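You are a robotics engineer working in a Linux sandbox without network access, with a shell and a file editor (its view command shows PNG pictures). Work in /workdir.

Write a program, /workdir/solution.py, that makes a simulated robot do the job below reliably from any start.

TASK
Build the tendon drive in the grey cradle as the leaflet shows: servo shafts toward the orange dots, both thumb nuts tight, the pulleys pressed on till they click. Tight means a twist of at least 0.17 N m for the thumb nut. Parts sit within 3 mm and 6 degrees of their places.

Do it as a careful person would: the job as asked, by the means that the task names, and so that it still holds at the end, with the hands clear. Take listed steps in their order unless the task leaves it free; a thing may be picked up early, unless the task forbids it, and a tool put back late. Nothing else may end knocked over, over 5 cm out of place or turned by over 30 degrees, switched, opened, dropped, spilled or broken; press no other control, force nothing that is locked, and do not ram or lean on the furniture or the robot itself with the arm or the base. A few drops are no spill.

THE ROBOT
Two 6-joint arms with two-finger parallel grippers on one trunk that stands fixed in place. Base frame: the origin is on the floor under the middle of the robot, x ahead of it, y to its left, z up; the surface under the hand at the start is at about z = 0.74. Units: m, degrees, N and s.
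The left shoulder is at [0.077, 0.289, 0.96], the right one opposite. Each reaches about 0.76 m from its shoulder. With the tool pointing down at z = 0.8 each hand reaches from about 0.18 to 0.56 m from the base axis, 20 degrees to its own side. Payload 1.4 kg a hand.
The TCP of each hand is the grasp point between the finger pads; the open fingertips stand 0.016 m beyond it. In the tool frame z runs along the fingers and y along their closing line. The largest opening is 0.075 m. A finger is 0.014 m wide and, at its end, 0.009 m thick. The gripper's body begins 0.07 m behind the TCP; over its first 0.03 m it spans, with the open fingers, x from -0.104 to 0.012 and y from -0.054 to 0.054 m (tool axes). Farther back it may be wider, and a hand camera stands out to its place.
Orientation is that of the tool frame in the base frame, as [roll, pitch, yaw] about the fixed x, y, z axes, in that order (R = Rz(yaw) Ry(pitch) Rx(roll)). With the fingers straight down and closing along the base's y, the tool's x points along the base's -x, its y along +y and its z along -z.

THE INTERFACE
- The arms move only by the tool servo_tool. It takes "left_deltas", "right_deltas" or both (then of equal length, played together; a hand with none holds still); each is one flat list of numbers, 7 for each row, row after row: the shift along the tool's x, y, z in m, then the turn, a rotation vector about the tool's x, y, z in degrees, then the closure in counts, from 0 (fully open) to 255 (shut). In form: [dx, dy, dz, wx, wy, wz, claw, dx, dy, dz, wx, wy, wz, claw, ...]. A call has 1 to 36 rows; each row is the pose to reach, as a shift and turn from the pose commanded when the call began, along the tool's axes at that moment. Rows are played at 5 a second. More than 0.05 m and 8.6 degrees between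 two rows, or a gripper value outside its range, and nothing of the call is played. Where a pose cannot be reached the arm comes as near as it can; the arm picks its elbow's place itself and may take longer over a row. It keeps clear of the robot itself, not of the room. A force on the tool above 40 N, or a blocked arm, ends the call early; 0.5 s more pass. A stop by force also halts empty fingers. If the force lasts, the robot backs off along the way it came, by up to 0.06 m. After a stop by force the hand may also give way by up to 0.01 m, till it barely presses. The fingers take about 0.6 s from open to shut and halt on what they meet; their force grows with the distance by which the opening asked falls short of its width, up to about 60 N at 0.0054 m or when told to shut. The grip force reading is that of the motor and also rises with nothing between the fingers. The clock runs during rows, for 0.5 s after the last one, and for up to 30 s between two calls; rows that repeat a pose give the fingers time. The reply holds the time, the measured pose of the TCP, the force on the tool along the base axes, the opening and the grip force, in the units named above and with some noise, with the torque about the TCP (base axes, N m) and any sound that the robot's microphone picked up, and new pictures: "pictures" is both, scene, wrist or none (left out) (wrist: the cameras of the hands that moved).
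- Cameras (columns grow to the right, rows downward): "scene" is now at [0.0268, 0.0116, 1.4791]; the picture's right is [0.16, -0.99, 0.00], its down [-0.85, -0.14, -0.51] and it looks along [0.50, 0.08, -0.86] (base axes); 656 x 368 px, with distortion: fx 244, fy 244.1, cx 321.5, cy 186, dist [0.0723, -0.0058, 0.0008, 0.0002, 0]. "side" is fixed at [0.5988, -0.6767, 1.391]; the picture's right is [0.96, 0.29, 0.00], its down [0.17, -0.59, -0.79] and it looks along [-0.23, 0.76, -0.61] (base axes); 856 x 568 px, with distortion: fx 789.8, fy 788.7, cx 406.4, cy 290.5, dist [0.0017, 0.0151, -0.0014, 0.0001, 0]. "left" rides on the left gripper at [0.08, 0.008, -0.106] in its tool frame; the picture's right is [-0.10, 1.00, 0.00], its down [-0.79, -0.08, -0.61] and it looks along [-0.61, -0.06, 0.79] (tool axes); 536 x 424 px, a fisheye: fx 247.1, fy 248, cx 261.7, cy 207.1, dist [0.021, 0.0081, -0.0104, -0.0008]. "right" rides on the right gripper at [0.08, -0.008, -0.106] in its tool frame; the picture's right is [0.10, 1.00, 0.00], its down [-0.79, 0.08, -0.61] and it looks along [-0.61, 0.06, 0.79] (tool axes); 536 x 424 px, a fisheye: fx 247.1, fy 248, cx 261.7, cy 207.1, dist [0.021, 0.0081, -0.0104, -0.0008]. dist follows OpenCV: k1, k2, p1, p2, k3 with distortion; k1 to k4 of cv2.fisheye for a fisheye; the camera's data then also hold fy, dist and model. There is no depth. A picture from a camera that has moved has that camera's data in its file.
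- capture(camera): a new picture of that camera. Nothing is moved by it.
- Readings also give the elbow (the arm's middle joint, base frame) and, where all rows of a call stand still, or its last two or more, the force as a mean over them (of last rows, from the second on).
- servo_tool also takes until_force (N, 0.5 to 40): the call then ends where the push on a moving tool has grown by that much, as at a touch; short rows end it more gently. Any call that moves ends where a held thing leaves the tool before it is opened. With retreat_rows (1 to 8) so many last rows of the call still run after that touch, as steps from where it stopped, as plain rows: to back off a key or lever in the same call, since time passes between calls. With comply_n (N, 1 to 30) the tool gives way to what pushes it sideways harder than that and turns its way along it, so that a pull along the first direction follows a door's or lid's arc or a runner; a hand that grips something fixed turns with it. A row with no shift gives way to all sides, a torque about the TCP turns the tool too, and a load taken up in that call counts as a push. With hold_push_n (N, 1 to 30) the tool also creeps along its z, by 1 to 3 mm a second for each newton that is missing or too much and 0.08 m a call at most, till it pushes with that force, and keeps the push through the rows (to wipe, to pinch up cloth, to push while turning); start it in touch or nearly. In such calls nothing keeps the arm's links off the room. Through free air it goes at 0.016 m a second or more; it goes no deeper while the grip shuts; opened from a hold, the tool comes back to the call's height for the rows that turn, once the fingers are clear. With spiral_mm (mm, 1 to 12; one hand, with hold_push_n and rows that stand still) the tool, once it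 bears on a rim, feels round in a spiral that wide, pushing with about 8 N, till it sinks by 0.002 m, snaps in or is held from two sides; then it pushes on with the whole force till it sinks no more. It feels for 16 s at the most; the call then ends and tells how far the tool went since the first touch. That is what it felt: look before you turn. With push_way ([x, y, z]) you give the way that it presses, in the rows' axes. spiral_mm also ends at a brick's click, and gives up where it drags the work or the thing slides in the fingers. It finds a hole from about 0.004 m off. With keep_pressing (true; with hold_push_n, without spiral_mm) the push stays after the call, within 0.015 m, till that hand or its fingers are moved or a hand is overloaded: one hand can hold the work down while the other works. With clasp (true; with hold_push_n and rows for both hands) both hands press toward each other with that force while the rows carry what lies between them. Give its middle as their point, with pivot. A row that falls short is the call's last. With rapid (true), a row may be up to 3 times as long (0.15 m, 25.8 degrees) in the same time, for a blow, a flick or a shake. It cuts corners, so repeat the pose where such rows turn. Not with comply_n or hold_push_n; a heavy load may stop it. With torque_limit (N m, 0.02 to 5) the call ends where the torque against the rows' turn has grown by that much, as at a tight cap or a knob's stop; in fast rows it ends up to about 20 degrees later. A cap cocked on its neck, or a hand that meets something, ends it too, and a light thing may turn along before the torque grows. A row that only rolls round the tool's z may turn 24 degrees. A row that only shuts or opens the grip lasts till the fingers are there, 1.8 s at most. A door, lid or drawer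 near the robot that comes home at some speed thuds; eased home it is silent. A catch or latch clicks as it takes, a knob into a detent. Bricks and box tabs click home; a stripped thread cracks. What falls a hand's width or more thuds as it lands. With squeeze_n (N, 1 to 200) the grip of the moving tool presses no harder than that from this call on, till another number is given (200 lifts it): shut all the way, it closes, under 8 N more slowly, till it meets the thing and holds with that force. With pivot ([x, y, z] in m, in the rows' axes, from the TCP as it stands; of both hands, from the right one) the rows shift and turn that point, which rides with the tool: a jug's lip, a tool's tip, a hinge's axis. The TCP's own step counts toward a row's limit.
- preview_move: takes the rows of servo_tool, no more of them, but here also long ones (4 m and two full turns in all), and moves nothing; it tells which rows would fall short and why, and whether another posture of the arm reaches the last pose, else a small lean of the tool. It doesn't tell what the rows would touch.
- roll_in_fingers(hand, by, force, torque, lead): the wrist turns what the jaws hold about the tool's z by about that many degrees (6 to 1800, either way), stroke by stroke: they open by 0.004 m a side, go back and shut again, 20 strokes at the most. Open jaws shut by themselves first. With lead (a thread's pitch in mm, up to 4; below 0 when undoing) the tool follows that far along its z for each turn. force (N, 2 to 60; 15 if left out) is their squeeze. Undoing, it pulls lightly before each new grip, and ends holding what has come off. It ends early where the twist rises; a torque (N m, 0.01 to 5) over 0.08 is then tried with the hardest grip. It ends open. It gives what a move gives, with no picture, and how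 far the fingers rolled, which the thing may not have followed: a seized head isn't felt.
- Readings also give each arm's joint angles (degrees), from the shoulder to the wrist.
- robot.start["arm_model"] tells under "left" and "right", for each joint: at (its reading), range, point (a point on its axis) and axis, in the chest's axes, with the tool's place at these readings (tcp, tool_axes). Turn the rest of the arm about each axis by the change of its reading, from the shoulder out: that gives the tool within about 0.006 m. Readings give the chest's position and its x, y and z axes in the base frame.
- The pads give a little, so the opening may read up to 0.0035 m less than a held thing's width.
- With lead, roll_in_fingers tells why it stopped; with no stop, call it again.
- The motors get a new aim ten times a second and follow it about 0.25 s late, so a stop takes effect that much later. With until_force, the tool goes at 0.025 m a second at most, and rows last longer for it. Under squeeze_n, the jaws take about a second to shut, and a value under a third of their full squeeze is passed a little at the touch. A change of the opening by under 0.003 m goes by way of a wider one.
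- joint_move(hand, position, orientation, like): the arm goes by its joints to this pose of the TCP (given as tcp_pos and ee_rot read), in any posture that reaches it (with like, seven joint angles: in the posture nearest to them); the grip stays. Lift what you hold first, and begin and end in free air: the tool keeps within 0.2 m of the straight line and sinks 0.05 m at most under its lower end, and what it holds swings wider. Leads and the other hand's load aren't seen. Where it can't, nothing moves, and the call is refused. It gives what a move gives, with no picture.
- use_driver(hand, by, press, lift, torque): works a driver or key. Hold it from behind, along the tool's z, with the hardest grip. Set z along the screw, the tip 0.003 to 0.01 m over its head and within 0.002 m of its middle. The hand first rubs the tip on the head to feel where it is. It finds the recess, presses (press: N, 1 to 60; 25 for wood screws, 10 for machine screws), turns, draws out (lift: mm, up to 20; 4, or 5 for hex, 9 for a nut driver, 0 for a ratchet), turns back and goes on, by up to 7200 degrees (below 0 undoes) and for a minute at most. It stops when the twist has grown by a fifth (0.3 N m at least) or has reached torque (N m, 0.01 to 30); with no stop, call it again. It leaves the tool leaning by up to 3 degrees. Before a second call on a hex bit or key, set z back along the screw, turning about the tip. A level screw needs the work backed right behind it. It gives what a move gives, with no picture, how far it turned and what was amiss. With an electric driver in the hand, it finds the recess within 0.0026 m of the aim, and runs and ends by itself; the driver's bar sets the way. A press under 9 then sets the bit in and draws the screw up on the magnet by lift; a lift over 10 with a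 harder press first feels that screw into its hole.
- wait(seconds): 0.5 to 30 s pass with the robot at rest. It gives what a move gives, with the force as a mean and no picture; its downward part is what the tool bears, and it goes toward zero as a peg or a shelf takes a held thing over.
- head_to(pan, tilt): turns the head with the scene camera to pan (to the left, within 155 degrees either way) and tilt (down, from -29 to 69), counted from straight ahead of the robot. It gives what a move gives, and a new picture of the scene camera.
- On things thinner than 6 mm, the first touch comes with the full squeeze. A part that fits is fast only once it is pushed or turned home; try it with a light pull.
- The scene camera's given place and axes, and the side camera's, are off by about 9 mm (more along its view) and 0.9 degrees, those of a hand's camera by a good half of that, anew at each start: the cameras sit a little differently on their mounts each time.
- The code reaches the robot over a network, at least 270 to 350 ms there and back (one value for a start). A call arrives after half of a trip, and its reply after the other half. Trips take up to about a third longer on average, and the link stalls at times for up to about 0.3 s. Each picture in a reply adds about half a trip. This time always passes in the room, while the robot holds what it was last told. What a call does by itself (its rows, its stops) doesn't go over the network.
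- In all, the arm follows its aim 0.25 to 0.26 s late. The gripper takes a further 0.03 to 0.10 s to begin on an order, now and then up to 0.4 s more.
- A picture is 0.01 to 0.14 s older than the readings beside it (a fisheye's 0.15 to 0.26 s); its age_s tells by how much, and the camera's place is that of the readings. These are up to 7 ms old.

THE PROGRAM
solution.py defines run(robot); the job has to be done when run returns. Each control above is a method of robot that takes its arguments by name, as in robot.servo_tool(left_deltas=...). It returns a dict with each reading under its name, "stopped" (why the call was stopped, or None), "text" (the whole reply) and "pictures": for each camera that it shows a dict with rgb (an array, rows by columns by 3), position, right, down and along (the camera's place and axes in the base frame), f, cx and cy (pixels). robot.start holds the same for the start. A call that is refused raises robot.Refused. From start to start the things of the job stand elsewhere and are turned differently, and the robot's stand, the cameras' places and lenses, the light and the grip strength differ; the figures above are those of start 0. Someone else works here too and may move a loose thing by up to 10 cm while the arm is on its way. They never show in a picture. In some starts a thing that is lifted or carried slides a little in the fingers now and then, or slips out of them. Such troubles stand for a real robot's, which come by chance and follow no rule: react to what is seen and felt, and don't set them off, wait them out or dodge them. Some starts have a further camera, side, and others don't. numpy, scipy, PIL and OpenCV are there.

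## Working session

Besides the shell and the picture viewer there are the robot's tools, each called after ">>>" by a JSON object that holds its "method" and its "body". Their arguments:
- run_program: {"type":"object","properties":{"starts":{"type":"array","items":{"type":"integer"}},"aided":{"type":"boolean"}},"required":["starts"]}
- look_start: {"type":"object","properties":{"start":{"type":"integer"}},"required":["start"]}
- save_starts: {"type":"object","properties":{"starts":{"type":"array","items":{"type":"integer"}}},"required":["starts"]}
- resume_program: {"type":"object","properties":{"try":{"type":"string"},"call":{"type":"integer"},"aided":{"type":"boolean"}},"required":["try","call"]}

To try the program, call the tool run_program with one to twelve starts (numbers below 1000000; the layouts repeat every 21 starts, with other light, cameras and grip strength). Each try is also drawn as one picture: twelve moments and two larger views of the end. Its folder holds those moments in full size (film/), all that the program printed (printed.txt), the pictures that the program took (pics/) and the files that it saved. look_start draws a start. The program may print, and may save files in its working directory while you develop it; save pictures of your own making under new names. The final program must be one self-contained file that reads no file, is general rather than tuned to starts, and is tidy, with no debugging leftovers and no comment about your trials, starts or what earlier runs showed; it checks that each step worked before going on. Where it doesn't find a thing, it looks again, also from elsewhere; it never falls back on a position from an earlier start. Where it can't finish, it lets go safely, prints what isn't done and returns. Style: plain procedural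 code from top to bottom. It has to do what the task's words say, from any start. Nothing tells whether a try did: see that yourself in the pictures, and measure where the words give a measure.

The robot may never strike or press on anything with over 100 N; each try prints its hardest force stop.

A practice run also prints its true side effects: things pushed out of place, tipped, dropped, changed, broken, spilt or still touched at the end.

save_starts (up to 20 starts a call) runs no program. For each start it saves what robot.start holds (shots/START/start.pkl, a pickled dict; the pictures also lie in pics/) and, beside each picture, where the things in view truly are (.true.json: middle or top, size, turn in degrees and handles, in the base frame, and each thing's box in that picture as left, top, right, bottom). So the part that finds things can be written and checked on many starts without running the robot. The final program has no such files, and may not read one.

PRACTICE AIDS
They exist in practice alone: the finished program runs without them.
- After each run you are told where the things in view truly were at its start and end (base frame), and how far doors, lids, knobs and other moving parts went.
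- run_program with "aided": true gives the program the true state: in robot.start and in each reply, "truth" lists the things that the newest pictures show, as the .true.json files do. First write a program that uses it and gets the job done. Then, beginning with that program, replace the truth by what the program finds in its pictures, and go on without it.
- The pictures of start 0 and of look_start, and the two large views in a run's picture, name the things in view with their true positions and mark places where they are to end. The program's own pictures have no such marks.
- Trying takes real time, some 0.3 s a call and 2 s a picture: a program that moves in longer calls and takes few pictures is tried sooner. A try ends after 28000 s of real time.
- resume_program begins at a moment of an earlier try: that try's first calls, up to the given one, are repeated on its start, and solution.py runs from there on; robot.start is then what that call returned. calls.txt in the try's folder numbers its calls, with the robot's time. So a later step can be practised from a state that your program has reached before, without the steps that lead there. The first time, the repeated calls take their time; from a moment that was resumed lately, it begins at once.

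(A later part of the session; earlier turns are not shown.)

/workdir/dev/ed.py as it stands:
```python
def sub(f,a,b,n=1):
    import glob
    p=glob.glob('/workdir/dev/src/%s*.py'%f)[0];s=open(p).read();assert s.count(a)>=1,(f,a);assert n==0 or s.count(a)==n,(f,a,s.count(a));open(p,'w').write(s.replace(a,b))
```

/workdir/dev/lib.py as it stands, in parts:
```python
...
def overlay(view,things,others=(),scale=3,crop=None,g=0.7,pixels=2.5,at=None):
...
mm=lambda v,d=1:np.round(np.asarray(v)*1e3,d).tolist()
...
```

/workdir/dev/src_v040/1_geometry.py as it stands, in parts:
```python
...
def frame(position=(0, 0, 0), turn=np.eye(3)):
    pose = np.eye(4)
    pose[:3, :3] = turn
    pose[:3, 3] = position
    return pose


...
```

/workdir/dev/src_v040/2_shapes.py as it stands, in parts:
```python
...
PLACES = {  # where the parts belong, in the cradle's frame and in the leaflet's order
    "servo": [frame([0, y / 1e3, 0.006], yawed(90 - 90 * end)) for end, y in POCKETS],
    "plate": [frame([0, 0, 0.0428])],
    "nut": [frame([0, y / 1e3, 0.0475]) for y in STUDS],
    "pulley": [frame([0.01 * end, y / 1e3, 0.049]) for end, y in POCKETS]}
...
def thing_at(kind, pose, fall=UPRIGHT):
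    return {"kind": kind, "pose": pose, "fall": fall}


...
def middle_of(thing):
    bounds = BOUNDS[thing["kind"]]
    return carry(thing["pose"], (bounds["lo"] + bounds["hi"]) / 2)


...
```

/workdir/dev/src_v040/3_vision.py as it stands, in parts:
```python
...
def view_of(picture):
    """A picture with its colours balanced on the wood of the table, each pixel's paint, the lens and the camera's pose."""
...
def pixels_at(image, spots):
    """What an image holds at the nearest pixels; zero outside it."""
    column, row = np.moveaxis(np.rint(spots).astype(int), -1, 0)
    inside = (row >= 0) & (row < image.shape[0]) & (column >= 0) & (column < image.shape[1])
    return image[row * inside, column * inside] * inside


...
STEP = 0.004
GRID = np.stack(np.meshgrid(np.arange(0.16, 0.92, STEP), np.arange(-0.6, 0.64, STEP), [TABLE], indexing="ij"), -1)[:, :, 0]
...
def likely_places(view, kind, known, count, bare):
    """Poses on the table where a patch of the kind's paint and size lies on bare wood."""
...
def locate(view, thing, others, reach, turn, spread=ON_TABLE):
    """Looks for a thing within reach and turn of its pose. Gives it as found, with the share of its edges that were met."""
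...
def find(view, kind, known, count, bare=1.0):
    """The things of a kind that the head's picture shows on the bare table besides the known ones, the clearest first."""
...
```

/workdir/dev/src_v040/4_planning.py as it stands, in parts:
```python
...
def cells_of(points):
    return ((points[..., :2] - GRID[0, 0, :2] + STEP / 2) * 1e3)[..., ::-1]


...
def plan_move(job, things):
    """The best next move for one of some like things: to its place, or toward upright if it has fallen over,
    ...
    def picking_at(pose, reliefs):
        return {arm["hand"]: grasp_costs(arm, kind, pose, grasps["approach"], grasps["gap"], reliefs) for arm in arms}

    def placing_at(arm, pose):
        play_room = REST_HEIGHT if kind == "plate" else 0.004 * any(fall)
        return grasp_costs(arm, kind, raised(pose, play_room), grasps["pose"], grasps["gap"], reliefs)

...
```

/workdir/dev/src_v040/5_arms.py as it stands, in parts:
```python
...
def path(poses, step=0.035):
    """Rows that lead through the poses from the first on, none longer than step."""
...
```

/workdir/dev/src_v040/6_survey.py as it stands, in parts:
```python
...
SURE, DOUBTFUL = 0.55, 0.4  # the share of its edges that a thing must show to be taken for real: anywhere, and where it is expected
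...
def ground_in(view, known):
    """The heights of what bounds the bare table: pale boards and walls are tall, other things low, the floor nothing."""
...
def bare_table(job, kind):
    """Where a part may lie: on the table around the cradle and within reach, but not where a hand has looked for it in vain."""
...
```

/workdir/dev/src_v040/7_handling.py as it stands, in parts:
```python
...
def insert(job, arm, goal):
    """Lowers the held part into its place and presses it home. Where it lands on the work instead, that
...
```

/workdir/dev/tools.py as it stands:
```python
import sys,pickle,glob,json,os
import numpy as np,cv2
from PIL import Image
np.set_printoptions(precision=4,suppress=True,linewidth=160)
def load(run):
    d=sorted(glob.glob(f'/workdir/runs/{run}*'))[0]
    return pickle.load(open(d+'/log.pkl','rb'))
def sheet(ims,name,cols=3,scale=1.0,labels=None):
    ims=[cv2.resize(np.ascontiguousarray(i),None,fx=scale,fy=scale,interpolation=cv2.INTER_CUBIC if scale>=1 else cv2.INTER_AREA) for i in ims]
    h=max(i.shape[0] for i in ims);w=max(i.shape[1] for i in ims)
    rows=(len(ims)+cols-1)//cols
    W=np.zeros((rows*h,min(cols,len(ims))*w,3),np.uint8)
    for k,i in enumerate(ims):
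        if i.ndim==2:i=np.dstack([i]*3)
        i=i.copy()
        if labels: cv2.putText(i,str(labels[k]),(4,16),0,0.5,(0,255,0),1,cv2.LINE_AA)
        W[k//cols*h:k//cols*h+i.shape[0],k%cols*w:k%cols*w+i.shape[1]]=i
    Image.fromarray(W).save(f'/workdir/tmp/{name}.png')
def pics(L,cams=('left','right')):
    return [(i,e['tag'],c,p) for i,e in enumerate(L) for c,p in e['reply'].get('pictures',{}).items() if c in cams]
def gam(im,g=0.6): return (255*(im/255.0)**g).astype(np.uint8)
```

View /workdir/tmp/a.png

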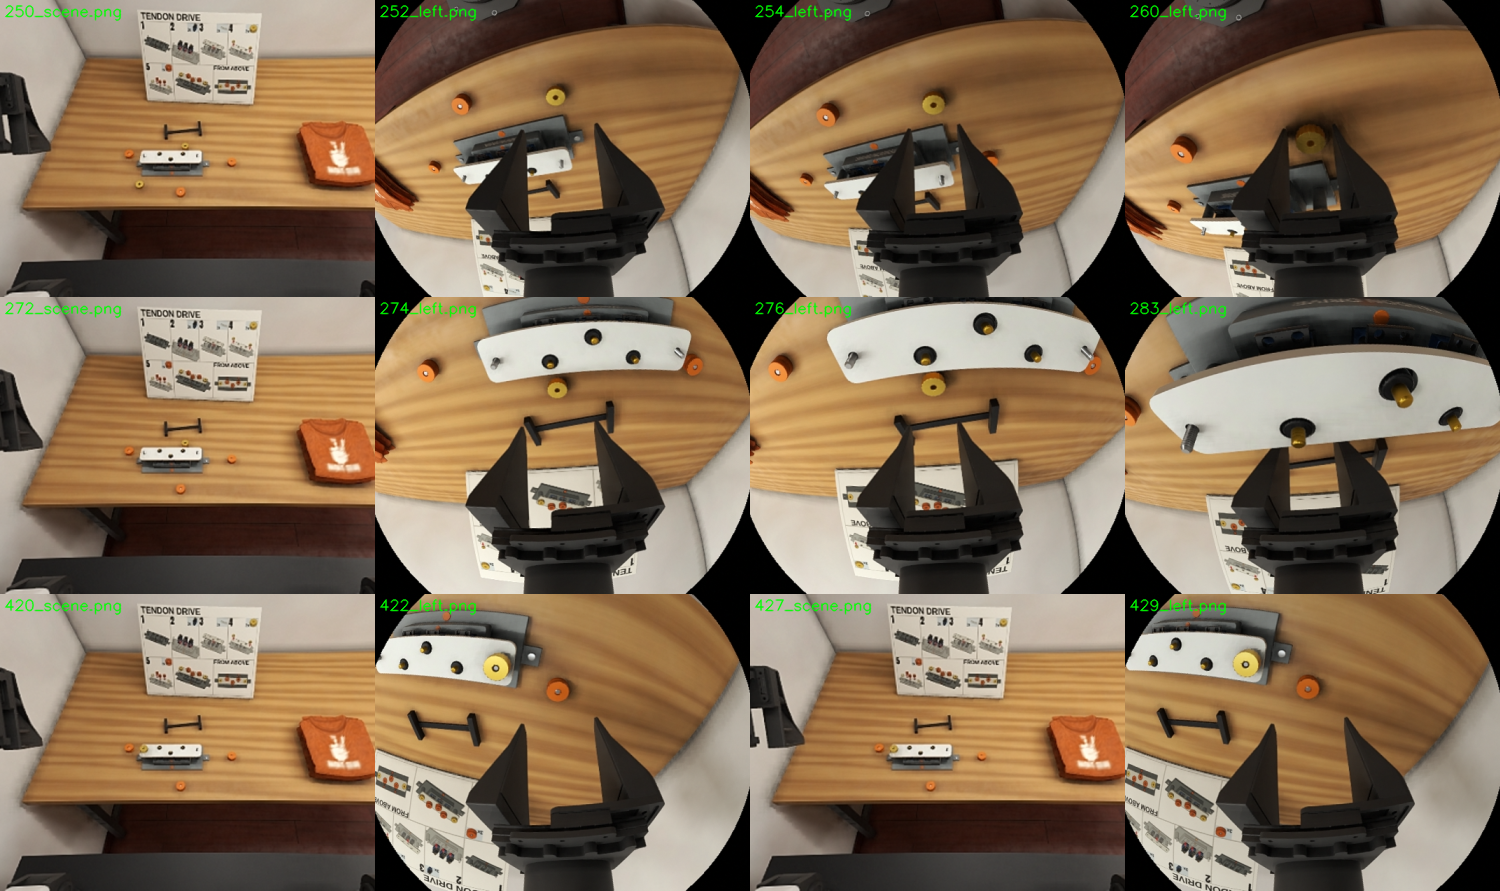

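```bash
cd /workdir && cat dev/devtail.py | head -90; cat dev/lib.py | head -60; grep -h "MOVE" runs/0{39,40}_*/notes.txt | grep -c None; grep -H "MOVE" runs/0{39,40}_*/notes.txt | grep None | awk 'NR%2==0' | cut -c6-140
```

```text
# ================================================================ development only
import pickle, time, traceback
DEV = {"calls": 0, "shown": 0, "time": 0.0, "log": [], "notes": open("notes.txt", "w")}
np.set_printoptions(suppress=True, linewidth=200, legacy="1.25")


def mm(value, digits=1):
    return np.round(np.asarray(value) * 1e3, digits)


def note(*words):
    print("%d %.0fs" % (DEV["calls"], DEV["time"]), *words, file=DEV["notes"], flush=True)


def sound(arm):
    return [line for line in arm["reply"]["text"].split("\n") if not any(line.startswith(key) for key in ("time_s", "left_", "right_", "chest", "head"))]


CP = {0:(.436,0),1:(.486,.05),2:(.436,0),3:(.486,0),4:(.486,.05),5:(.436,0),6:(.385,.15),7:(.436,0),8:(.536,0),9:(.486,.05),10:(.436,.15),11:(.486,.15),12:(.486,0),13:(.385,.05),14:(.486,0),15:(.436,.05),16:(.486,0),17:(.436,.10),18:(.385,.10),19:(.385,.05),20:(.436,.10)}
TRUE_NAMES = {"servo": ("servo", 0.025), "plate": ("clamp plate", 0.0025), "nut": ("thumb nut", 0.0065), "pulley": ("tendon pulley", 0.007)}


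def truth_miss(arm, thing):
    truth, job = arm["reply"].get("truth"), DEV.get("job")
    if not truth or not job:
        return ""
    cradle = job["built"][0]["pose"]
    if "CP" not in DEV:
        DEV["CP"] = min(CP.values(), key=lambda p: np.linalg.norm(cradle[:2, 3] - p))
    name, height = TRUE_NAMES[thing["kind"]]
    mine = carry(frame([*DEV["CP"], 0.74]) @ inv(cradle) @ thing["pose"], [0, 0, height])
    near = [t for t in truth if t["name"] == name]
    if not near:
        return "no truth"
    t = min(near, key=lambda t: np.linalg.norm(mine - t["centre"]))
    return "ERR %s true %s tilt %s" % (mm(mine - t["centre"]), mm(np.subtract(t["centre"], [*DEV["CP"], 0.74 + height]), 1), t["tilt"])


def true_yaw(arm, axis, new=True):
    if "truth" not in arm["robot"].start:
        return 0
    if new:
        look(arm)
    return ([round(t["yaw"]) for t in arm["reply"].get("truth", []) if t["name"] == "thumb nut" and abs(t["centre"][1] - axis[1]) < 0.03 and t["centre"][2] > 0.78] + [None])[0]


def tell(move):
    g = move["thing"]["pose"] @ move["approach"]
    more = "/%.0f/r%.0f/s%.0f" % (carry(move["grasp"], PADS)[1] * 1e3, np.degrees(np.arcsin(g[2, 1])), apart(move["grasp"], move["approach"])[1]) if move["thing"]["kind"] == "plate" else "e" * bool(move["width"] > 0.05)
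    note("MOVE", move["thing"]["kind"] + (str(move["thing"]["fall"]).replace(" ", "") if any(move["thing"]["fall"]) else ""), mm(move["thing"]["pose"][:2, 3], 0), round(yaw_of(move["thing"]["pose"])), move["arm"]["hand"], "tilt", "%.0f%s" % (np.degrees(np.arcsin(-g[2, 0])), more),
         "width", mm(move["width"]), "->", move["place"], mm(move["goal"][:2, 3], 0), round(yaw_of(move["goal"])), "cost", round(move["cost"], 1))


def show(tag, view, things, others=()):
    scale = 2
    image = cv2.resize((255 * (np.clip(view["rgb"] * 0.85, 0, 255) / 255) ** 0.7).astype(np.uint8), None, fx=scale, fy=scale, interpolation=cv2.INTER_CUBIC)
    for thing in things:
        own, _, _, weight = edges_of(view, thing, list(things) + list(others), 3.0)
        for (u, v), w in zip((project(view, carry(thing["pose"], own)) + 0.5) * scale - 0.5, weight):
            cv2.circle(image, (int(u * 16), int(v * 16)), 10, (0, 255, 0) if w > 0.9 else (0, 160, 255), -1, cv2.LINE_AA, 4)
    name = "v%03d_%s" % (DEV["calls"], tag)
    cv2.imwrite(name + ".jpg", image[..., ::-1], [cv2.IMWRITE_JPEG_QUALITY, 88])
    slim = {key: value for key, value in view.items() if key in ("pose", "lens", "gap")}
    DEV["log"].append({"show": name, "view": slim, "picture": DEV["picture"], "things": pickle.loads(pickle.dumps(list(things))), "others": pickle.loads(pickle.dumps(list(others))),
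                       "arms": {arm["hand"]: pickle.loads(pickle.dumps({key: arm[key] for key in ("mount", "offsets", "trim", "load")})) for arm in DEV.get("arms", ())}})


def checkpoint(job, move, tag):
    note("CHECKPOINT", tag)
    DEV["job"] = job
    robot = job["robot"]
    for holder in (job, *job["arms"]):
        holder["robot"] = None
    for arm in job["arms"]:
        arm["reply"] = dict(arm["reply"], pictures={})
    pickle.dump((job, move), open("state%03d.pkl" % DEV["calls"], "wb"))
    for holder in (job, *job["arms"]):
        holder["robot"] = robot


def restore(robot, name):
    job, move = pickle.loads(name) if isinstance(name, bytes) else pickle.load(open(name, "rb"))
    for holder in (job, *job["arms"]):
        holder["robot"] = robot
    DEV["arms"], DEV["job"] = job["arms"], job
    return job, move


from tools import *
import time
def source(upto=9):
    out=''
    for f in sorted(glob.glob('/workdir/dev/src/*.py')):
        if int(os.path.basename(f)[0])<=upto: out+=open(f).read()
    return out.replace('#SHAPES#',open('/workdir/dev/shapes_param.py').read()+'SHAPES={k:make_shapes(k,p) for k,p in PAR.items()}\n')
open('/workdir/tmp/_all.py','w').write(source())
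exec(compile(source(),'/workdir/tmp/_all.py','exec'))
CP={0:(.436,0),1:(.486,.05),2:(.436,0),3:(.486,0),4:(.486,.05),5:(.436,0),6:(.385,.15),7:(.436,0),8:(.536,0),9:(.486,.05),10:(.436,.15),11:(.486,.15),12:(.486,0),13:(.385,.05),14:(.486,0),15:(.436,.05),16:(.486,0),17:(.436,.10),18:(.385,.10),19:(.385,.05),20:(.436,.10)}
NAMES={'servo':'servo','clamp plate':'plate','tendon pulley':'pulley','thumb nut':'nut','plate rest':'rest'}
def truth_things(s):
    seen={}
    for f in glob.glob(f'/workdir/shots/{s%21}/pics/*.true.json'):
        for t in json.load(open(f))['things']: seen[(t['name'],tuple(t['centre']))]=t
    out=[thing_at('cradle',frame([*CP[s%21],0.74]))]
    for k in sorted(seen):
        t=seen[k]
        if t['name'] in NAMES:
            b=thing_at(NAMES[t['name']],frame([*t['centre'][:2],0.754 if t['name']=='clamp plate' else 0.74],yawed(t['yaw']+90)));b['true']=b['pose'].copy();out.append(b)
    return out
def overlay(view,things,others=(),scale=3,crop=None,g=0.7,pixels=2.5,at=None):
    im=cv2.resize(gam(np.clip(view['rgb'].astype(np.float32)*0.85,0,255),g),None,fx=scale,fy=scale,interpolation=cv2.INTER_CUBIC);allp=[]
    for b in things:
        own,n,mix,w=edges_of(view,b,list(things)+list(others),pixels)
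        uv=project(view,carry(b['pose'],own));allp.append(uv)
        for (u,v),ww in zip((uv+0.5)*scale-0.5,w): cv2.circle(im,(int(u*16),int(v*16)),12,(0,255,0) if ww>0.9 else (0,160,255),-1,cv2.LINE_AA,4)
    if crop is not None:
        allp=np.vstack(allp);c=((allp.min(0)+allp.max(0))/2*scale).astype(int) if len(allp) else np.array([0,0])
        if at is not None: c=(project(view,np.asarray(at))*scale).astype(int)
        x=int(np.clip(c[0]-crop[0]//2,0,max(0,im.shape[1]-crop[0])));y=int(np.clip(c[1]-crop[1]//2,0,max(0,im.shape[0]-crop[1])))
        im=im[y:y+crop[1],x:x+crop[0]]
    return im
note=lambda *a:print(*a)
show=lambda *a:None
mm=lambda v,d=1:np.round(np.asarray(v)*1e3,d).tolist()
import pickle
def shown(run):
    L=pickle.load(open(glob.glob(f'/workdir/runs/{run}/log.pkl')[0],'rb'));out={}
    for e in L:
        if 'show' in e: out[e['show'][1:]]=e
    return out
def view_from(e):
    p=dict(e['picture'],rgb=cv2.imdecode(e['picture']['rgb'],1));v=dict(view_of(p),**e['view'])
    if 'gap' in v:
        hand=min(e['arms'],key=lambda h:abs(e['arms'][h]['mount'][1,3]-0.008*(1 if p.get('hand','left')=='left' else -1))) if False else None
    return v
def calls(run):
    return {e['call']:e for e in pickle.load(open(glob.glob(f'/workdir/runs/{run}/log.pkl')[0],'rb')) if 'call' in e}
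def hand_view(run,name):
    e=shown(run)[name];c=calls(run)[int(name[:3])];hand='left' if 'left_deltas' in c['words'] else 'right'
    v=view_from(e);hide_fingers(v,e['arms'][hand]['mount'],v['gap']);v['tool']=v['pose']@inv(e['arms'][hand]['mount']);return v,e,c
def true_in(e,c,start,cradle):
    """truth things of a reply in my frame"""
    T=cradle@inv(frame([*CP[start%21],0.74]));out=[]
    for t in c['reply'].get('truth',[]):
        if t['name'] in NAMES and t['name']!='plate rest':
            k=NAMES[t['name']];h={'nut':0.0064,'pulley':0.007,'servo':0.025,'plate':0.0025}[k]
            z=t['centre'][2]-h
            if abs(z-0.74)<0.0012: z=0.74
121
039_start176/notes.txt:143 391s MOVE plate [643. -75.] -12 right tilt 49/0/r-8/s0 width 46.8 -> None [448. 168.] 0 cost 19.0
039_start176/notes.txt:365 854s MOVE nut [749. 109.] 0 left tilt 57 width 24.4 -> None [ 448. -248.] -40 cost 22.7
039_start179/notes.txt:56 145s MOVE servo [670. 342.] -36 left tilt 45 width 19.6 -> None [416. 392.] 90 cost 13.9
039_start179/notes.txt:111 271s MOVE servo [758. 381.] 37 left tilt 55 width 19.6 -> None [416. 360.] 60 cost 20.3
039_start189/notes.txt:90 220s MOVE servo [377. 270.] 117 left tilt -0 width 19.6 -> None [352.   8.] 60 cost 12.2
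039_start189/notes.txt:149 372s MOVE plate [614.  48.] -6 left tilt 49/0/r12/s0 width 46.8 -> None [448. 264.] 120 cost 21.1
039_start189/notes.txt:553 1200s MOVE pulley [666. -89.] 0 right tilt 45 width 28.1 -> None [ 384. -184.] 80 cost 10.8
039_start190/notes.txt:65 169s MOVE servo [391. -53.] 159 right tilt 5 width 19.6 -> None [384.  72.] -60 cost 12.8
039_start190/notes.txt:156 372s MOVE plate [641.  65.] 13 left tilt 49/0/r8/s0 width 46.8 -> None [480. 296.] 120 cost 17.2
039_start190/notes.txt:585 1236s MOVE pulley [ 658. -144.] 0 right tilt 35 width 28.1 -> None [384. 104.] 80 cost 11.6
039_start192/notes.txt:83 207s MOVE servo [468. 208.] -150 left tilt -0 width 19.6 -> None [384. 200.] 60 cost 13.0
039_start192/notes.txt:175 431s MOVE nut [ 680. -102.] 0 right tilt 45 width 24.4 -> None [384. 168.] 80 cost 12.6
039_start192/notes.txt:342 790s MOVE nut [701.  -1.] 0 left tilt 56 width 24.4 -> None [ 384. -184.] -90 cost 21.3
039_start192/notes.txt:584 1305s MOVE pulley [ 705. -163.] 0 right tilt 45 width 28.1 -> None [384. 200.] 80 cost 11.3
039_start193/notes.txt:92 216s MOVE servo [ 487. -120.] -112 right tilt -0 width 19.6 -> None [384.  40.] -60 cost 13.2
039_start193/notes.txt:146 348s MOVE plate [664.  95.] -22 right tilt 50/-84/r-4/s0 width 46.8 -> None [416. 296.] 0 cost 23.6
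039_start193/notes.txt:356 791s MOVE nut [ 697. -162.] -1 right tilt 45 width 24.4 -> None [ 416. -184.] -40 cost 13.3
039_start193/notes.txt:587 1272s MOVE pulley [710. -45.] 0 right tilt 55 width 28.1 -> None [384. 200.] 80 cost 12.4
039_start194/notes.txt:88 214s MOVE servo [538. 257.] 164 left tilt 5 width 19.6 -> None [352. 200.] -90 cost 13.6
039_start196/notes.txt:56 151s MOVE servo [528. 211.] 158 left tilt 5 width 19.6 -> None [352.   8.] 120 cost 12.5
039_start196/notes.txt:114 280s MOVE servo [663. 213.] 31 left tilt 45 width 19.6 -> None [352. 168.] -90 cost 14.5
039_start196/notes.txt:132 325s MOVE servo(-90,0,0) [658. 201.] -133 left tilt 46e width 54.0 -> None [384. 193.] 180 cost 9.1
039_start196/notes.txt:165 415s MOVE servo(90,0,0) [518. 158.] -126 left tilt 38e width 54.0 -> None [382. 292.] 150 cost 2.0
039_start196/notes.txt:192 500s MOVE servo [376. 296.] 150 left tilt 15e width 54.0 -> None [384. 200.] 0 cost 14.7
039_start196/notes.txt:413 962s MOVE nut [680. -42.] 0 right tilt 50 width 24.4 -> None [352. 168.] 90 cost 12.3
039_start197/notes.txt:335 740s MOVE nut [752. 108.] 0 left tilt 58 width 24.4 -> None [ 448. -120.] -70 cost 25.0
039_start200/notes.txt:59 145s MOVE servo [668. 339.] -36 left tilt 45 width 19.6 -> None [384. 168.] 30 cost 13.9
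039_start200/notes.txt:117 267s MOVE servo [770. 379.] 36 left tilt 55 width 19.6 -> None [384. 168.] 30 cost 34.7
039_start200/notes.txt:192 468s MOVE plate [625. 130.] 6 left tilt 49/-10/r8/s0 width 46.8 -> None [480. 424.] 150 cost 17.6
039_start205/notes.txt:86 212s MOVE servo [659. 165.] -85 left tilt 40e width 54.0 -> None [512. 264.] -30 cost 17.0
039_start205/notes.txt:330 725s MOVE nut [688. -16.] 0 right tilt 55 width 24.4 -> None [384. 168.] 70 cost 14.4
039_start207/notes.txt:86 209s MOVE servo [608. 285.] -110 left tilt 25e width 54.0 -> None [352. 392.] 0 cost 14.5
039_start207/notes.txt:546 1101s MOVE pulley [673. -60.] 0 right tilt 50 width 28.1 -> None [352. 264.] 50 cost 11.2
040_start208/notes.txt:100 250s MOVE servo [503. 185.] 133 left tilt -0 width 19.6 -> None [352. 328.] 90 cost 12.1
040_start209/notes.txt:90 251s MOVE servo [467. 284.] 132 left tilt -0 width 19.6 -> None [352. 296.] -90 cost 11.9
040_start209/notes.txt:401 877s MOVE nut [ 600. -118.] 0 right tilt 25 width 24.4 -> None [320. 104.] 100 cost 10.7
040_start210/notes.txt:126 338s MOVE plate [613.  49.] -6 left tilt 49/0/r12/s0 width 46.8 -> None [512. 232.] 90 cost 20.4
040_start210/notes.txt:555 1206s MOVE pulley [668. -87.] 0 right tilt 50 width 28.1 -> None [ 384. -152.] 80 cost 11.1
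040_start211/notes.txt:169 439s MOVE plate [641.  64.] 13 left tilt 49/0/r8/s0 width 46.8 -> None [512. 296.] 120 cost 17.3
040_start211/notes.txt:580 1299s MOVE pulley [ 657. -145.] 0 right tilt 35 width 28.1 -> None [384. 136.] 90 cost 10.4
040_start212/notes.txt:85 230s MOVE servo [500.  28.] 113 left tilt 15 width 19.6 -> None [320. -88.] 90 cost 13.2
040_start212/notes.txt:318 755s MOVE nut [634.  83.] 0 left tilt 35 width 24.4 -> None [416. 232.] 50 cost 11.7
040_start213/notes.txt:105 278s MOVE servo [390. -41.] 155 right tilt 5 width 19.6 -> None [384.  72.] -60 cost 13.1
040_start213/notes.txt:197 476s MOVE nut [ 674. -101.] 0 right tilt 45 width 24.4 -> None [384. 168.] 80 cost 12.5
040_start213/notes.txt:359 835s MOVE nut [695.  -2.] 0 left tilt 53 width 24.4 -> None [ 384. -184.] -80 cost 19.7
040_start213/notes.txt:628 1404s MOVE pulley [ 704. -161.] 0 right tilt 45 width 28.1 -> None [384. 168.] 80 cost 11.3
040_start214/notes.txt:91 237s MOVE servo [ 489. -119.] -112 right tilt -0 width 19.6 -> None [384. -24.] -60 cost 13.2
040_start214/notes.txt:143 360s MOVE plate [666.  91.] -23 right tilt 50/-84/r-4/s0 width 46.8 -> None [416. 296.] 0 cost 23.5
040_start214/notes.txt:354 816s MOVE nut [ 700. -164.] 0 right tilt 45 width 24.4 -> None [ 416. -184.] -40 cost 13.3
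040_start214/notes.txt:604 1353s MOVE pulley [716. -48.] 0 right tilt 55 width 28.1 -> None [384. 200.] 80 cost 13.1
040_start215/notes.txt:86 232s MOVE servo [497. 170.] -167 left tilt -0 width 19.6 -> None [448. 264.] -90 cost 13.2
040_start216/notes.txt:58 170s MOVE servo [289. 237.] -147 left tilt -0 width 19.6 -> None [416. 328.] 90 cost 11.9
040_start216/notes.txt:116 305s MOVE servo [300. 326.] -133 left tilt -0 width 19.6 -> None [384. 328.] 90 cost 11.9
040_start217/notes.txt:66 191s MOVE servo [527. 209.] 157 left tilt 5 width 19.6 -> None [352. -24.] 30 cost 12.6
040_start217/notes.txt:123 326s MOVE servo [662. 211.] 30 left tilt 45 width 19.6 -> None [352.  72.] -90 cost 14.5
040_start217/notes.txt:384 895s MOVE nut [676. -43.] 0 right tilt 50 width 24.4 -> None [352. 168.] 90 cost 12.3
040_start218/notes.txt:509 1158s MOVE nut [748. 105.] 0 left tilt 57 width 24.4 -> None [ 448. -248.] -50 cost 22.6
040_start219/notes.txt:86 222s MOVE servo [680. 287.] 25 left tilt 40 width 19.6 -> None [384. -56.] 30 cost 15.0
040_start219/notes.txt:148 355s MOVE plate [616. 148.] -3 left tilt -10/0/r-12/s0 width 46.8 -> None [512. 296.] 0 cost 16.5
040_start219/notes.txt:608 1272s MOVE pulley [721.  67.] 0 left tilt 55 width 28.1 -> None [416. 296.] 50 cost 13.8
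```

```bash
cd /workdir && python3 - <<'E'
import sys
sys.path.insert(0,'/workdir/dev')
from ed import sub
sub('4','''def free_spots(job, kind, fall, reliefs):
    """Some poses for a part on the bare table, clear of all else, from those nearest to the cradle and the robot.
    One that is not upright may roll, and keeps farther from the table's edge."""
    bounds = cv2.dilate(job["ground"], np.ones((31, 31) if any(fall) else (15, 15), np.uint8))
    spots = GRID[::8, ::8][bounds[::8, ::8] == 0]
    distances = np.linalg.norm(spots - job["built"][0]["pose"][:3, 3] + [0.1, 0, 0], axis=1)
    spots = spots[np.argsort(distances)[:(distances < 0.45).sum()]]
''','''def room_at(job, points):
    """How far points lie from the bounds of the bare table."""
    room = cv2.distanceTransform((job["ground"] == 0).astype(np.uint8), cv2.DIST_L2, 5) * STEP
    return pixels_at(room, cells_of(points) / (STEP * 1e3) - 0.5)


def brink_cost(job, points):
    """The cost of putting a part down at points near the table's edge."""
    return np.interp(room_at(job, points), (0.03, 0.07, 0.13), (12, 4, 0))


def free_spots(job, kind, fall, reliefs):
    """Some poses for a part on the bare table, clear of all else, from those near the cradle and well inside the edge.
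    One that is not upright may roll, and keeps farther from that."""
    spots = GRID[::8, ::8][room_at(job, GRID[::8, ::8]) > (0.06 if any(fall) else 0.03)]
    distances = np.linalg.norm(spots - job["built"][0]["pose"][:3, 3] + [0.1, 0, 0], axis=1)
    spots = spots[distances < 0.45][np.argsort((distances + 0.02 * brink_cost(job, spots))[distances < 0.45])]
''')
sub('4','''        ends = [(arm, None, goal, placing_at(arm, goal)) for goal in free_spots(job, kind, tipped, reliefs) for arm in arms]''',
'''        ends = [(arm, None, goal, placing_at(arm, goal) + brink_cost(job, goal[:3, 3]))
                for goal in free_spots(job, kind, tipped, reliefs) for arm in arms]''')
sub('4','''picking_at(pose, reliefs))["cost"] + 6
''','''picking_at(pose, reliefs))["cost"] + 6 + brink_cost(job, pose[:3, 3])
''')
E
cat > tmp/t80.py <<'E'
import sys;sys.path.insert(0,'/workdir/dev')
from lib import *
import re
part=int(sys.argv[1]);n=0
for f in sorted(glob.glob('/workdir/runs/040_*/notes.txt')+glob.glob('/workdir/runs/039_*/notes.txt')):
    L=open(f).read().split('\n');d=os.path.dirname(f)
    for i,l in enumerate(L):
        if 'CHECKPOINT held' in l:
            mv=[x for x in L[:i] if 'MOVE' in x][-1]
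            if 'None' not in mv: continue
            n+=1
            if n%2!=part: continue
            job,move=pickle.load(open(d+'/state%03d.pkl'%int(l.split()[0]),'rb'))
            for a in job['arms']: a['load']=None
            th=move['thing'];job['loose'].append(th);t=time.time()
            new=plan_move(job,[th])
            print(d[-12:],th['kind'][:2],'old',mm(move['goal'][:2,3],0),'room',mm(room_at(job,move['goal'][:3,3]),0),round(move['cost'],1),'| new',new['place'],mm(new['goal'][:2,3],0),'room',mm(room_at(job,new['goal'][:3,3]),0),round(new['cost'],1),new['arm']['hand'],'%.0fs'%(time.time()-t),flush=True)
E
(python3 tmp/t80.py 0 > tmp/t80a.txt 2>&1 &) ; python3 tmp/t80.py 1 > tmp/t80b.txt 2>&1; sleep 20; cat tmp/t80a.txt tmp/t80b.txt | sort
```

```text
039_start176 nu old [448.0, -248.0] room 56.0 22.7 | new None [544.0, -184.0] room 152.0 22.8 left 30s
039_start176 pl old [448.0, 168.0] room 56.0 19.0 | new 0 [543.0, 3.0] room 152.0 21.5 right 26s
039_start179 se old [416.0, 360.0] room 84.0 20.3 | new None [480.0, 392.0] room 148.0 20.4 left 3s
039_start179 se old [416.0, 392.0] room 84.0 13.9 | new None [480.0, 392.0] room 148.0 14.0 left 3s
039_start189 pl old [448.0, 264.0] room 156.0 21.1 | new None [448.0, 232.0] room 156.0 21.2 left 17s
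039_start189 pu old [384.0, -184.0] room 92.0 10.8 | new None [448.0, -248.0] room 156.0 10.8 right 19s
039_start189 se old [352.0, 8.0] room 60.0 12.2 | new None [480.0, 232.0] room 188.0 13.3 left 4s
039_start190 pl old [480.0, 296.0] room 140.0 17.2 | new None [512.0, 296.0] room 172.0 17.2 left 11s
039_start190 pu old [384.0, 104.0] room 44.0 11.6 | new None [480.0, 232.0] room 136.0 12.9 right 17s
039_start190 se old [384.0, 72.0] room 44.0 12.8 | new None [480.0, 328.0] room 140.0 13.4 left 1s
039_start192 nu old [384.0, -184.0] room 48.0 21.3 | new None [480.0, -248.0] room 144.0 21.4 left 19s
039_start192 nu old [384.0, 168.0] room 48.0 12.6 | new None [480.0, 200.0] room 144.0 12.7 right 15s
039_start192 pu old [384.0, 200.0] room 48.0 11.3 | new None [480.0, 200.0] room 144.0 11.5 right 14s
039_start192 se old [384.0, 200.0] room 48.0 13.0 | new None [544.0, 264.0] room 176.0 13.2 left 2s
039_start193 nu old [416.0, -184.0] room 80.0 13.3 | new None [480.0, -216.0] room 144.0 13.3 right 12s
039_start193 pl old [416.0, 296.0] room 88.0 23.6 | new None [480.0, 296.0] room 152.0 24.3 right 16s
039_start193 pu old [384.0, 200.0] room 56.0 12.4 | new None [448.0, 232.0] room 120.0 13.1 right 14s
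039_start193 se old [384.0, 40.0] room 52.0 13.2 | new None [480.0, -248.0] room 124.0 14.2 right 1s
039_start194 se old [352.0, 200.0] room 60.0 13.6 | new None [512.0, 168.0] room 220.0 13.7 left 1s
039_start196 nu old [352.0, 168.0] room 40.0 12.3 | new None [448.0, 200.0] room 136.0 12.4 right 14s
039_start196 se old [352.0, 8.0] room 48.0 12.5 | new None [448.0, 200.0] room 136.0 13.4 left 1s
039_start196 se old [382.0, 292.0] room 64.0 2.0 | new None [448.0, 260.0] room 132.0 2.9 left 1s
039_start196 se old [384.0, 193.0] room 72.0 9.1 | new None [384.0, -223.0] room 88.0 12.0 left 3s
039_start196 se old [384.0, 200.0] room 72.0 14.7 | new None [448.0, 232.0] room 135.0 14.7 left 2s
039_start197 nu old [448.0, -120.0] room 52.0 25.0 | new None [544.0, -184.0] room 149.0 25.0 left 11s
039_start200 pl old [480.0, 424.0] room 144.0 17.6 | new None [480.0, 392.0] room 144.0 17.2 left 10s
039_start200 se old [384.0, 168.0] room 48.0 13.9 | new None [512.0, 392.0] room 176.0 14.2 left 1s
039_start200 se old [384.0, 168.0] room 48.0 34.7 | new None [480.0, 424.0] room 144.0 34.8 left 1s
039_start205 nu old [384.0, 168.0] room 51.0 14.4 | new None [480.0, 200.0] room 144.0 14.5 right 12s
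039_start205 se old [512.0, 264.0] room 160.0 17.0 | new None [512.0, 296.0] room 128.0 17.1 left 1s
039_start207 pu old [352.0, 264.0] room 92.0 11.2 | new None [384.0, -88.0] room 132.0 11.5 right 28s
039_start207 se old [352.0, 392.0] room 92.0 14.5 | new None [416.0, 296.0] room 156.0 14.6 left 1s
040_start208 se old [352.0, 328.0] room 120.0 12.1 | new None [448.0, 296.0] room 184.0 12.1 left 1s
040_start209 nu old [320.0, 104.0] room 36.0 10.7 | new None [448.0, -56.0] room 160.0 12.8 right 17s
040_start209 se old [352.0, 296.0] room 72.0 11.9 | new None [416.0, 392.0] room 132.0 12.0 left 1s
040_start210 pl old [512.0, 232.0] room 196.0 20.4 | new None [448.0, 264.0] room 156.0 20.3 left 26s
040_start210 pu old [384.0, -152.0] room 96.0 11.1 | new None [448.0, -248.0] room 160.0 11.2 right 20s
040_start211 pl old [512.0, 296.0] room 164.0 17.3 | new None [480.0, 264.0] room 132.0 17.3 left 16s
040_start211 pu old [384.0, 136.0] room 36.0 10.4 | new None [480.0, 232.0] room 132.0 11.7 right 21s
040_start211 se old [384.0, 40.0] room 40.0 13.1 | new None [544.0, 200.0] room 196.0 13.4 left 1s
040_start212 nu old [416.0, 232.0] room 144.0 11.7 | new None [416.0, 232.0] room 144.0 11.7 left 21s
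040_start212 se old [320.0, -88.0] room 44.0 13.2 | new None [416.0, 232.0] room 144.0 14.3 left 2s
040_start213 nu old [384.0, -184.0] room 44.0 26.8 | new None [480.0, -248.0] room 144.0 27.1 left 21s
040_start213 nu old [384.0, 168.0] room 44.0 12.5 | new None [480.0, 200.0] room 140.0 12.7 right 24s
040_start213 pu old [384.0, 168.0] room 44.0 11.3 | new None [480.0, 200.0] room 140.0 11.4 right 18s
040_start213 se old [384.0, 40.0] room 44.0 12.9 | new None [512.0, 296.0] room 132.0 13.0 left 1s
040_start213 se old [384.0, 72.0] room 44.0 13.1 | new None [480.0, 232.0] room 140.0 13.2 left 1s
040_start214 nu old [416.0, -184.0] room 81.0 13.3 | new None [480.0, -216.0] room 144.0 13.3 right 31s
040_start214 pl old [384.0, 328.0] room 60.0 22.4 | new None [480.0, 296.0] room 156.0 23.6 right 18s
040_start214 pu old [384.0, 200.0] room 58.0 12.4 | new None [448.0, 232.0] room 124.0 12.9 right 28s
040_start214 se old [384.0, -24.0] room 52.0 13.2 | new None [480.0, -248.0] room 128.0 14.0 right 3s
040_start215 se old [352.0, 200.0] room 68.0 13.2 | new None [512.0, 264.0] room 192.0 13.3 left 2s
040_start216 se old [384.0, 328.0] room 156.0 11.9 | new None [416.0, 392.0] room 188.0 12.0 left 2s
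040_start216 se old [416.0, 328.0] room 188.0 11.9 | new None [416.0, 392.0] room 188.0 12.0 left 1s
040_start217 nu old [352.0, 168.0] room 36.0 12.3 | new None [448.0, 168.0] room 132.0 12.4 right 14s
040_start217 se old [352.0, -24.0] room 47.0 12.6 | new None [448.0, 232.0] room 132.0 13.3 left 1s
040_start217 se old [352.0, 72.0] room 40.0 14.5 | new None [448.0, 264.0] room 131.0 14.5 left 2s
040_start218 nu old [448.0, -248.0] room 60.0 22.5 | new None [544.0, -184.0] room 154.0 22.6 left 24s
040_start219 pl old [480.0, 296.0] room 148.0 16.6 | new None [544.0, 296.0] room 180.0 16.6 left 21s
```

```bash
cd /workdir && cat > tmp/t81.py <<'E'
import sys;sys.path.insert(0,'/workdir/dev')
from lib import *
def pic(f):
    j=json.load(open(f+'.json'));return j,np.array(Image.open(f+'.png').convert('RGB'))
j,rgb=pic('/workdir/runs/041_start221/pics/420_scene');print(j)
p=dict(j,rgb=rgb);p.setdefault('f',j.get('fx'))
view=view_of(p)
cr=find(view,'cradle',[],1)
cr=locate(view,thing_at('cradle',frame([0.486,0.15,0.74])),[],0.04,5);print(cr['share'],cr['pose'][:3,3])
built=[cr]+[thing_at(k,cr['pose']@q) for k in('servo','plate') for q in PLACES[k]]+[thing_at('nut',cr['pose']@PLACES['nut'][1])]
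cr=locate(view,cr,built,0.03,3);built=[cr]+[thing_at(k,cr['pose']@q) for k in('servo','plate') for q in PLACES[k]]+[thing_at('nut',cr['pose']@PLACES['nut'][1])]
ground=ground_in(view,built)
job={'ground':ground,'built':built,'in vain':{k:[] for k in PLACES}}
pu=find(view,'pulley',built,3,bare_table(job,'pulley'));print([(mm(middle_of(t),0),round(t['share'],2)) for t in pu])
pu=[t for t in pu if t['share']>SURE]
for k in range(3):
    print('cand',[mm(q[:2,3],0) for q in likely_places(view,'nut',built+pu,3,bare_table(job,'nut'))])
    nu=find(view,'nut',built+pu,1,bare_table(job,'nut'));print([(mm(middle_of(t),0),round(t['share'],2)) for t in nu])
    job['in vain']['nut']+=[middle_of(t) for t in nu]
im=overlay(view,pu+nu,built,6,(900,600),at=cr['pose'][:3,3]);sheet([im],'a',1,1.0,[''])
E
python3 tmp/t81.py
```

```text
{'position': [0.0322, 0.0001, 1.4837], 'right': [0.0017, -1.0, 0.0], 'down': [-0.8289, -0.0014, -0.5594], 'along': [0.5594, 0.001, -0.8289], 'f': 233.7, 'cx': 321.5, 'cy': 186.0, 'fy': 233.8, 'dist': [0.0723, -0.0058, 0.0008, 0.0002, 0], 'model': 'radial', 'age_s': 0.026}
0.3552360069913785 [0.527  0.1566 0.74  ]
[([518.0, -48.0, 748.0], np.float64(0.78)), ([556.0, 315.0, 748.0], np.float64(0.64)), ([406.0, 121.0, 748.0], np.float64(0.58))]
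cand [[540.0, 304.0], [396.0, 120.0], [572.0, 228.0]]
[([549.0, 314.0, 747.0], np.float64(0.96))]
cand [[396.0, 120.0], [536.0, 304.0], [572.0, 228.0]]
[([549.0, 314.0, 747.0], np.float64(0.96))]
cand [[396.0, 120.0], [536.0, 304.0], [572.0, 228.0]]
[([549.0, 314.0, 747.0], np.float64(0.96))]
```

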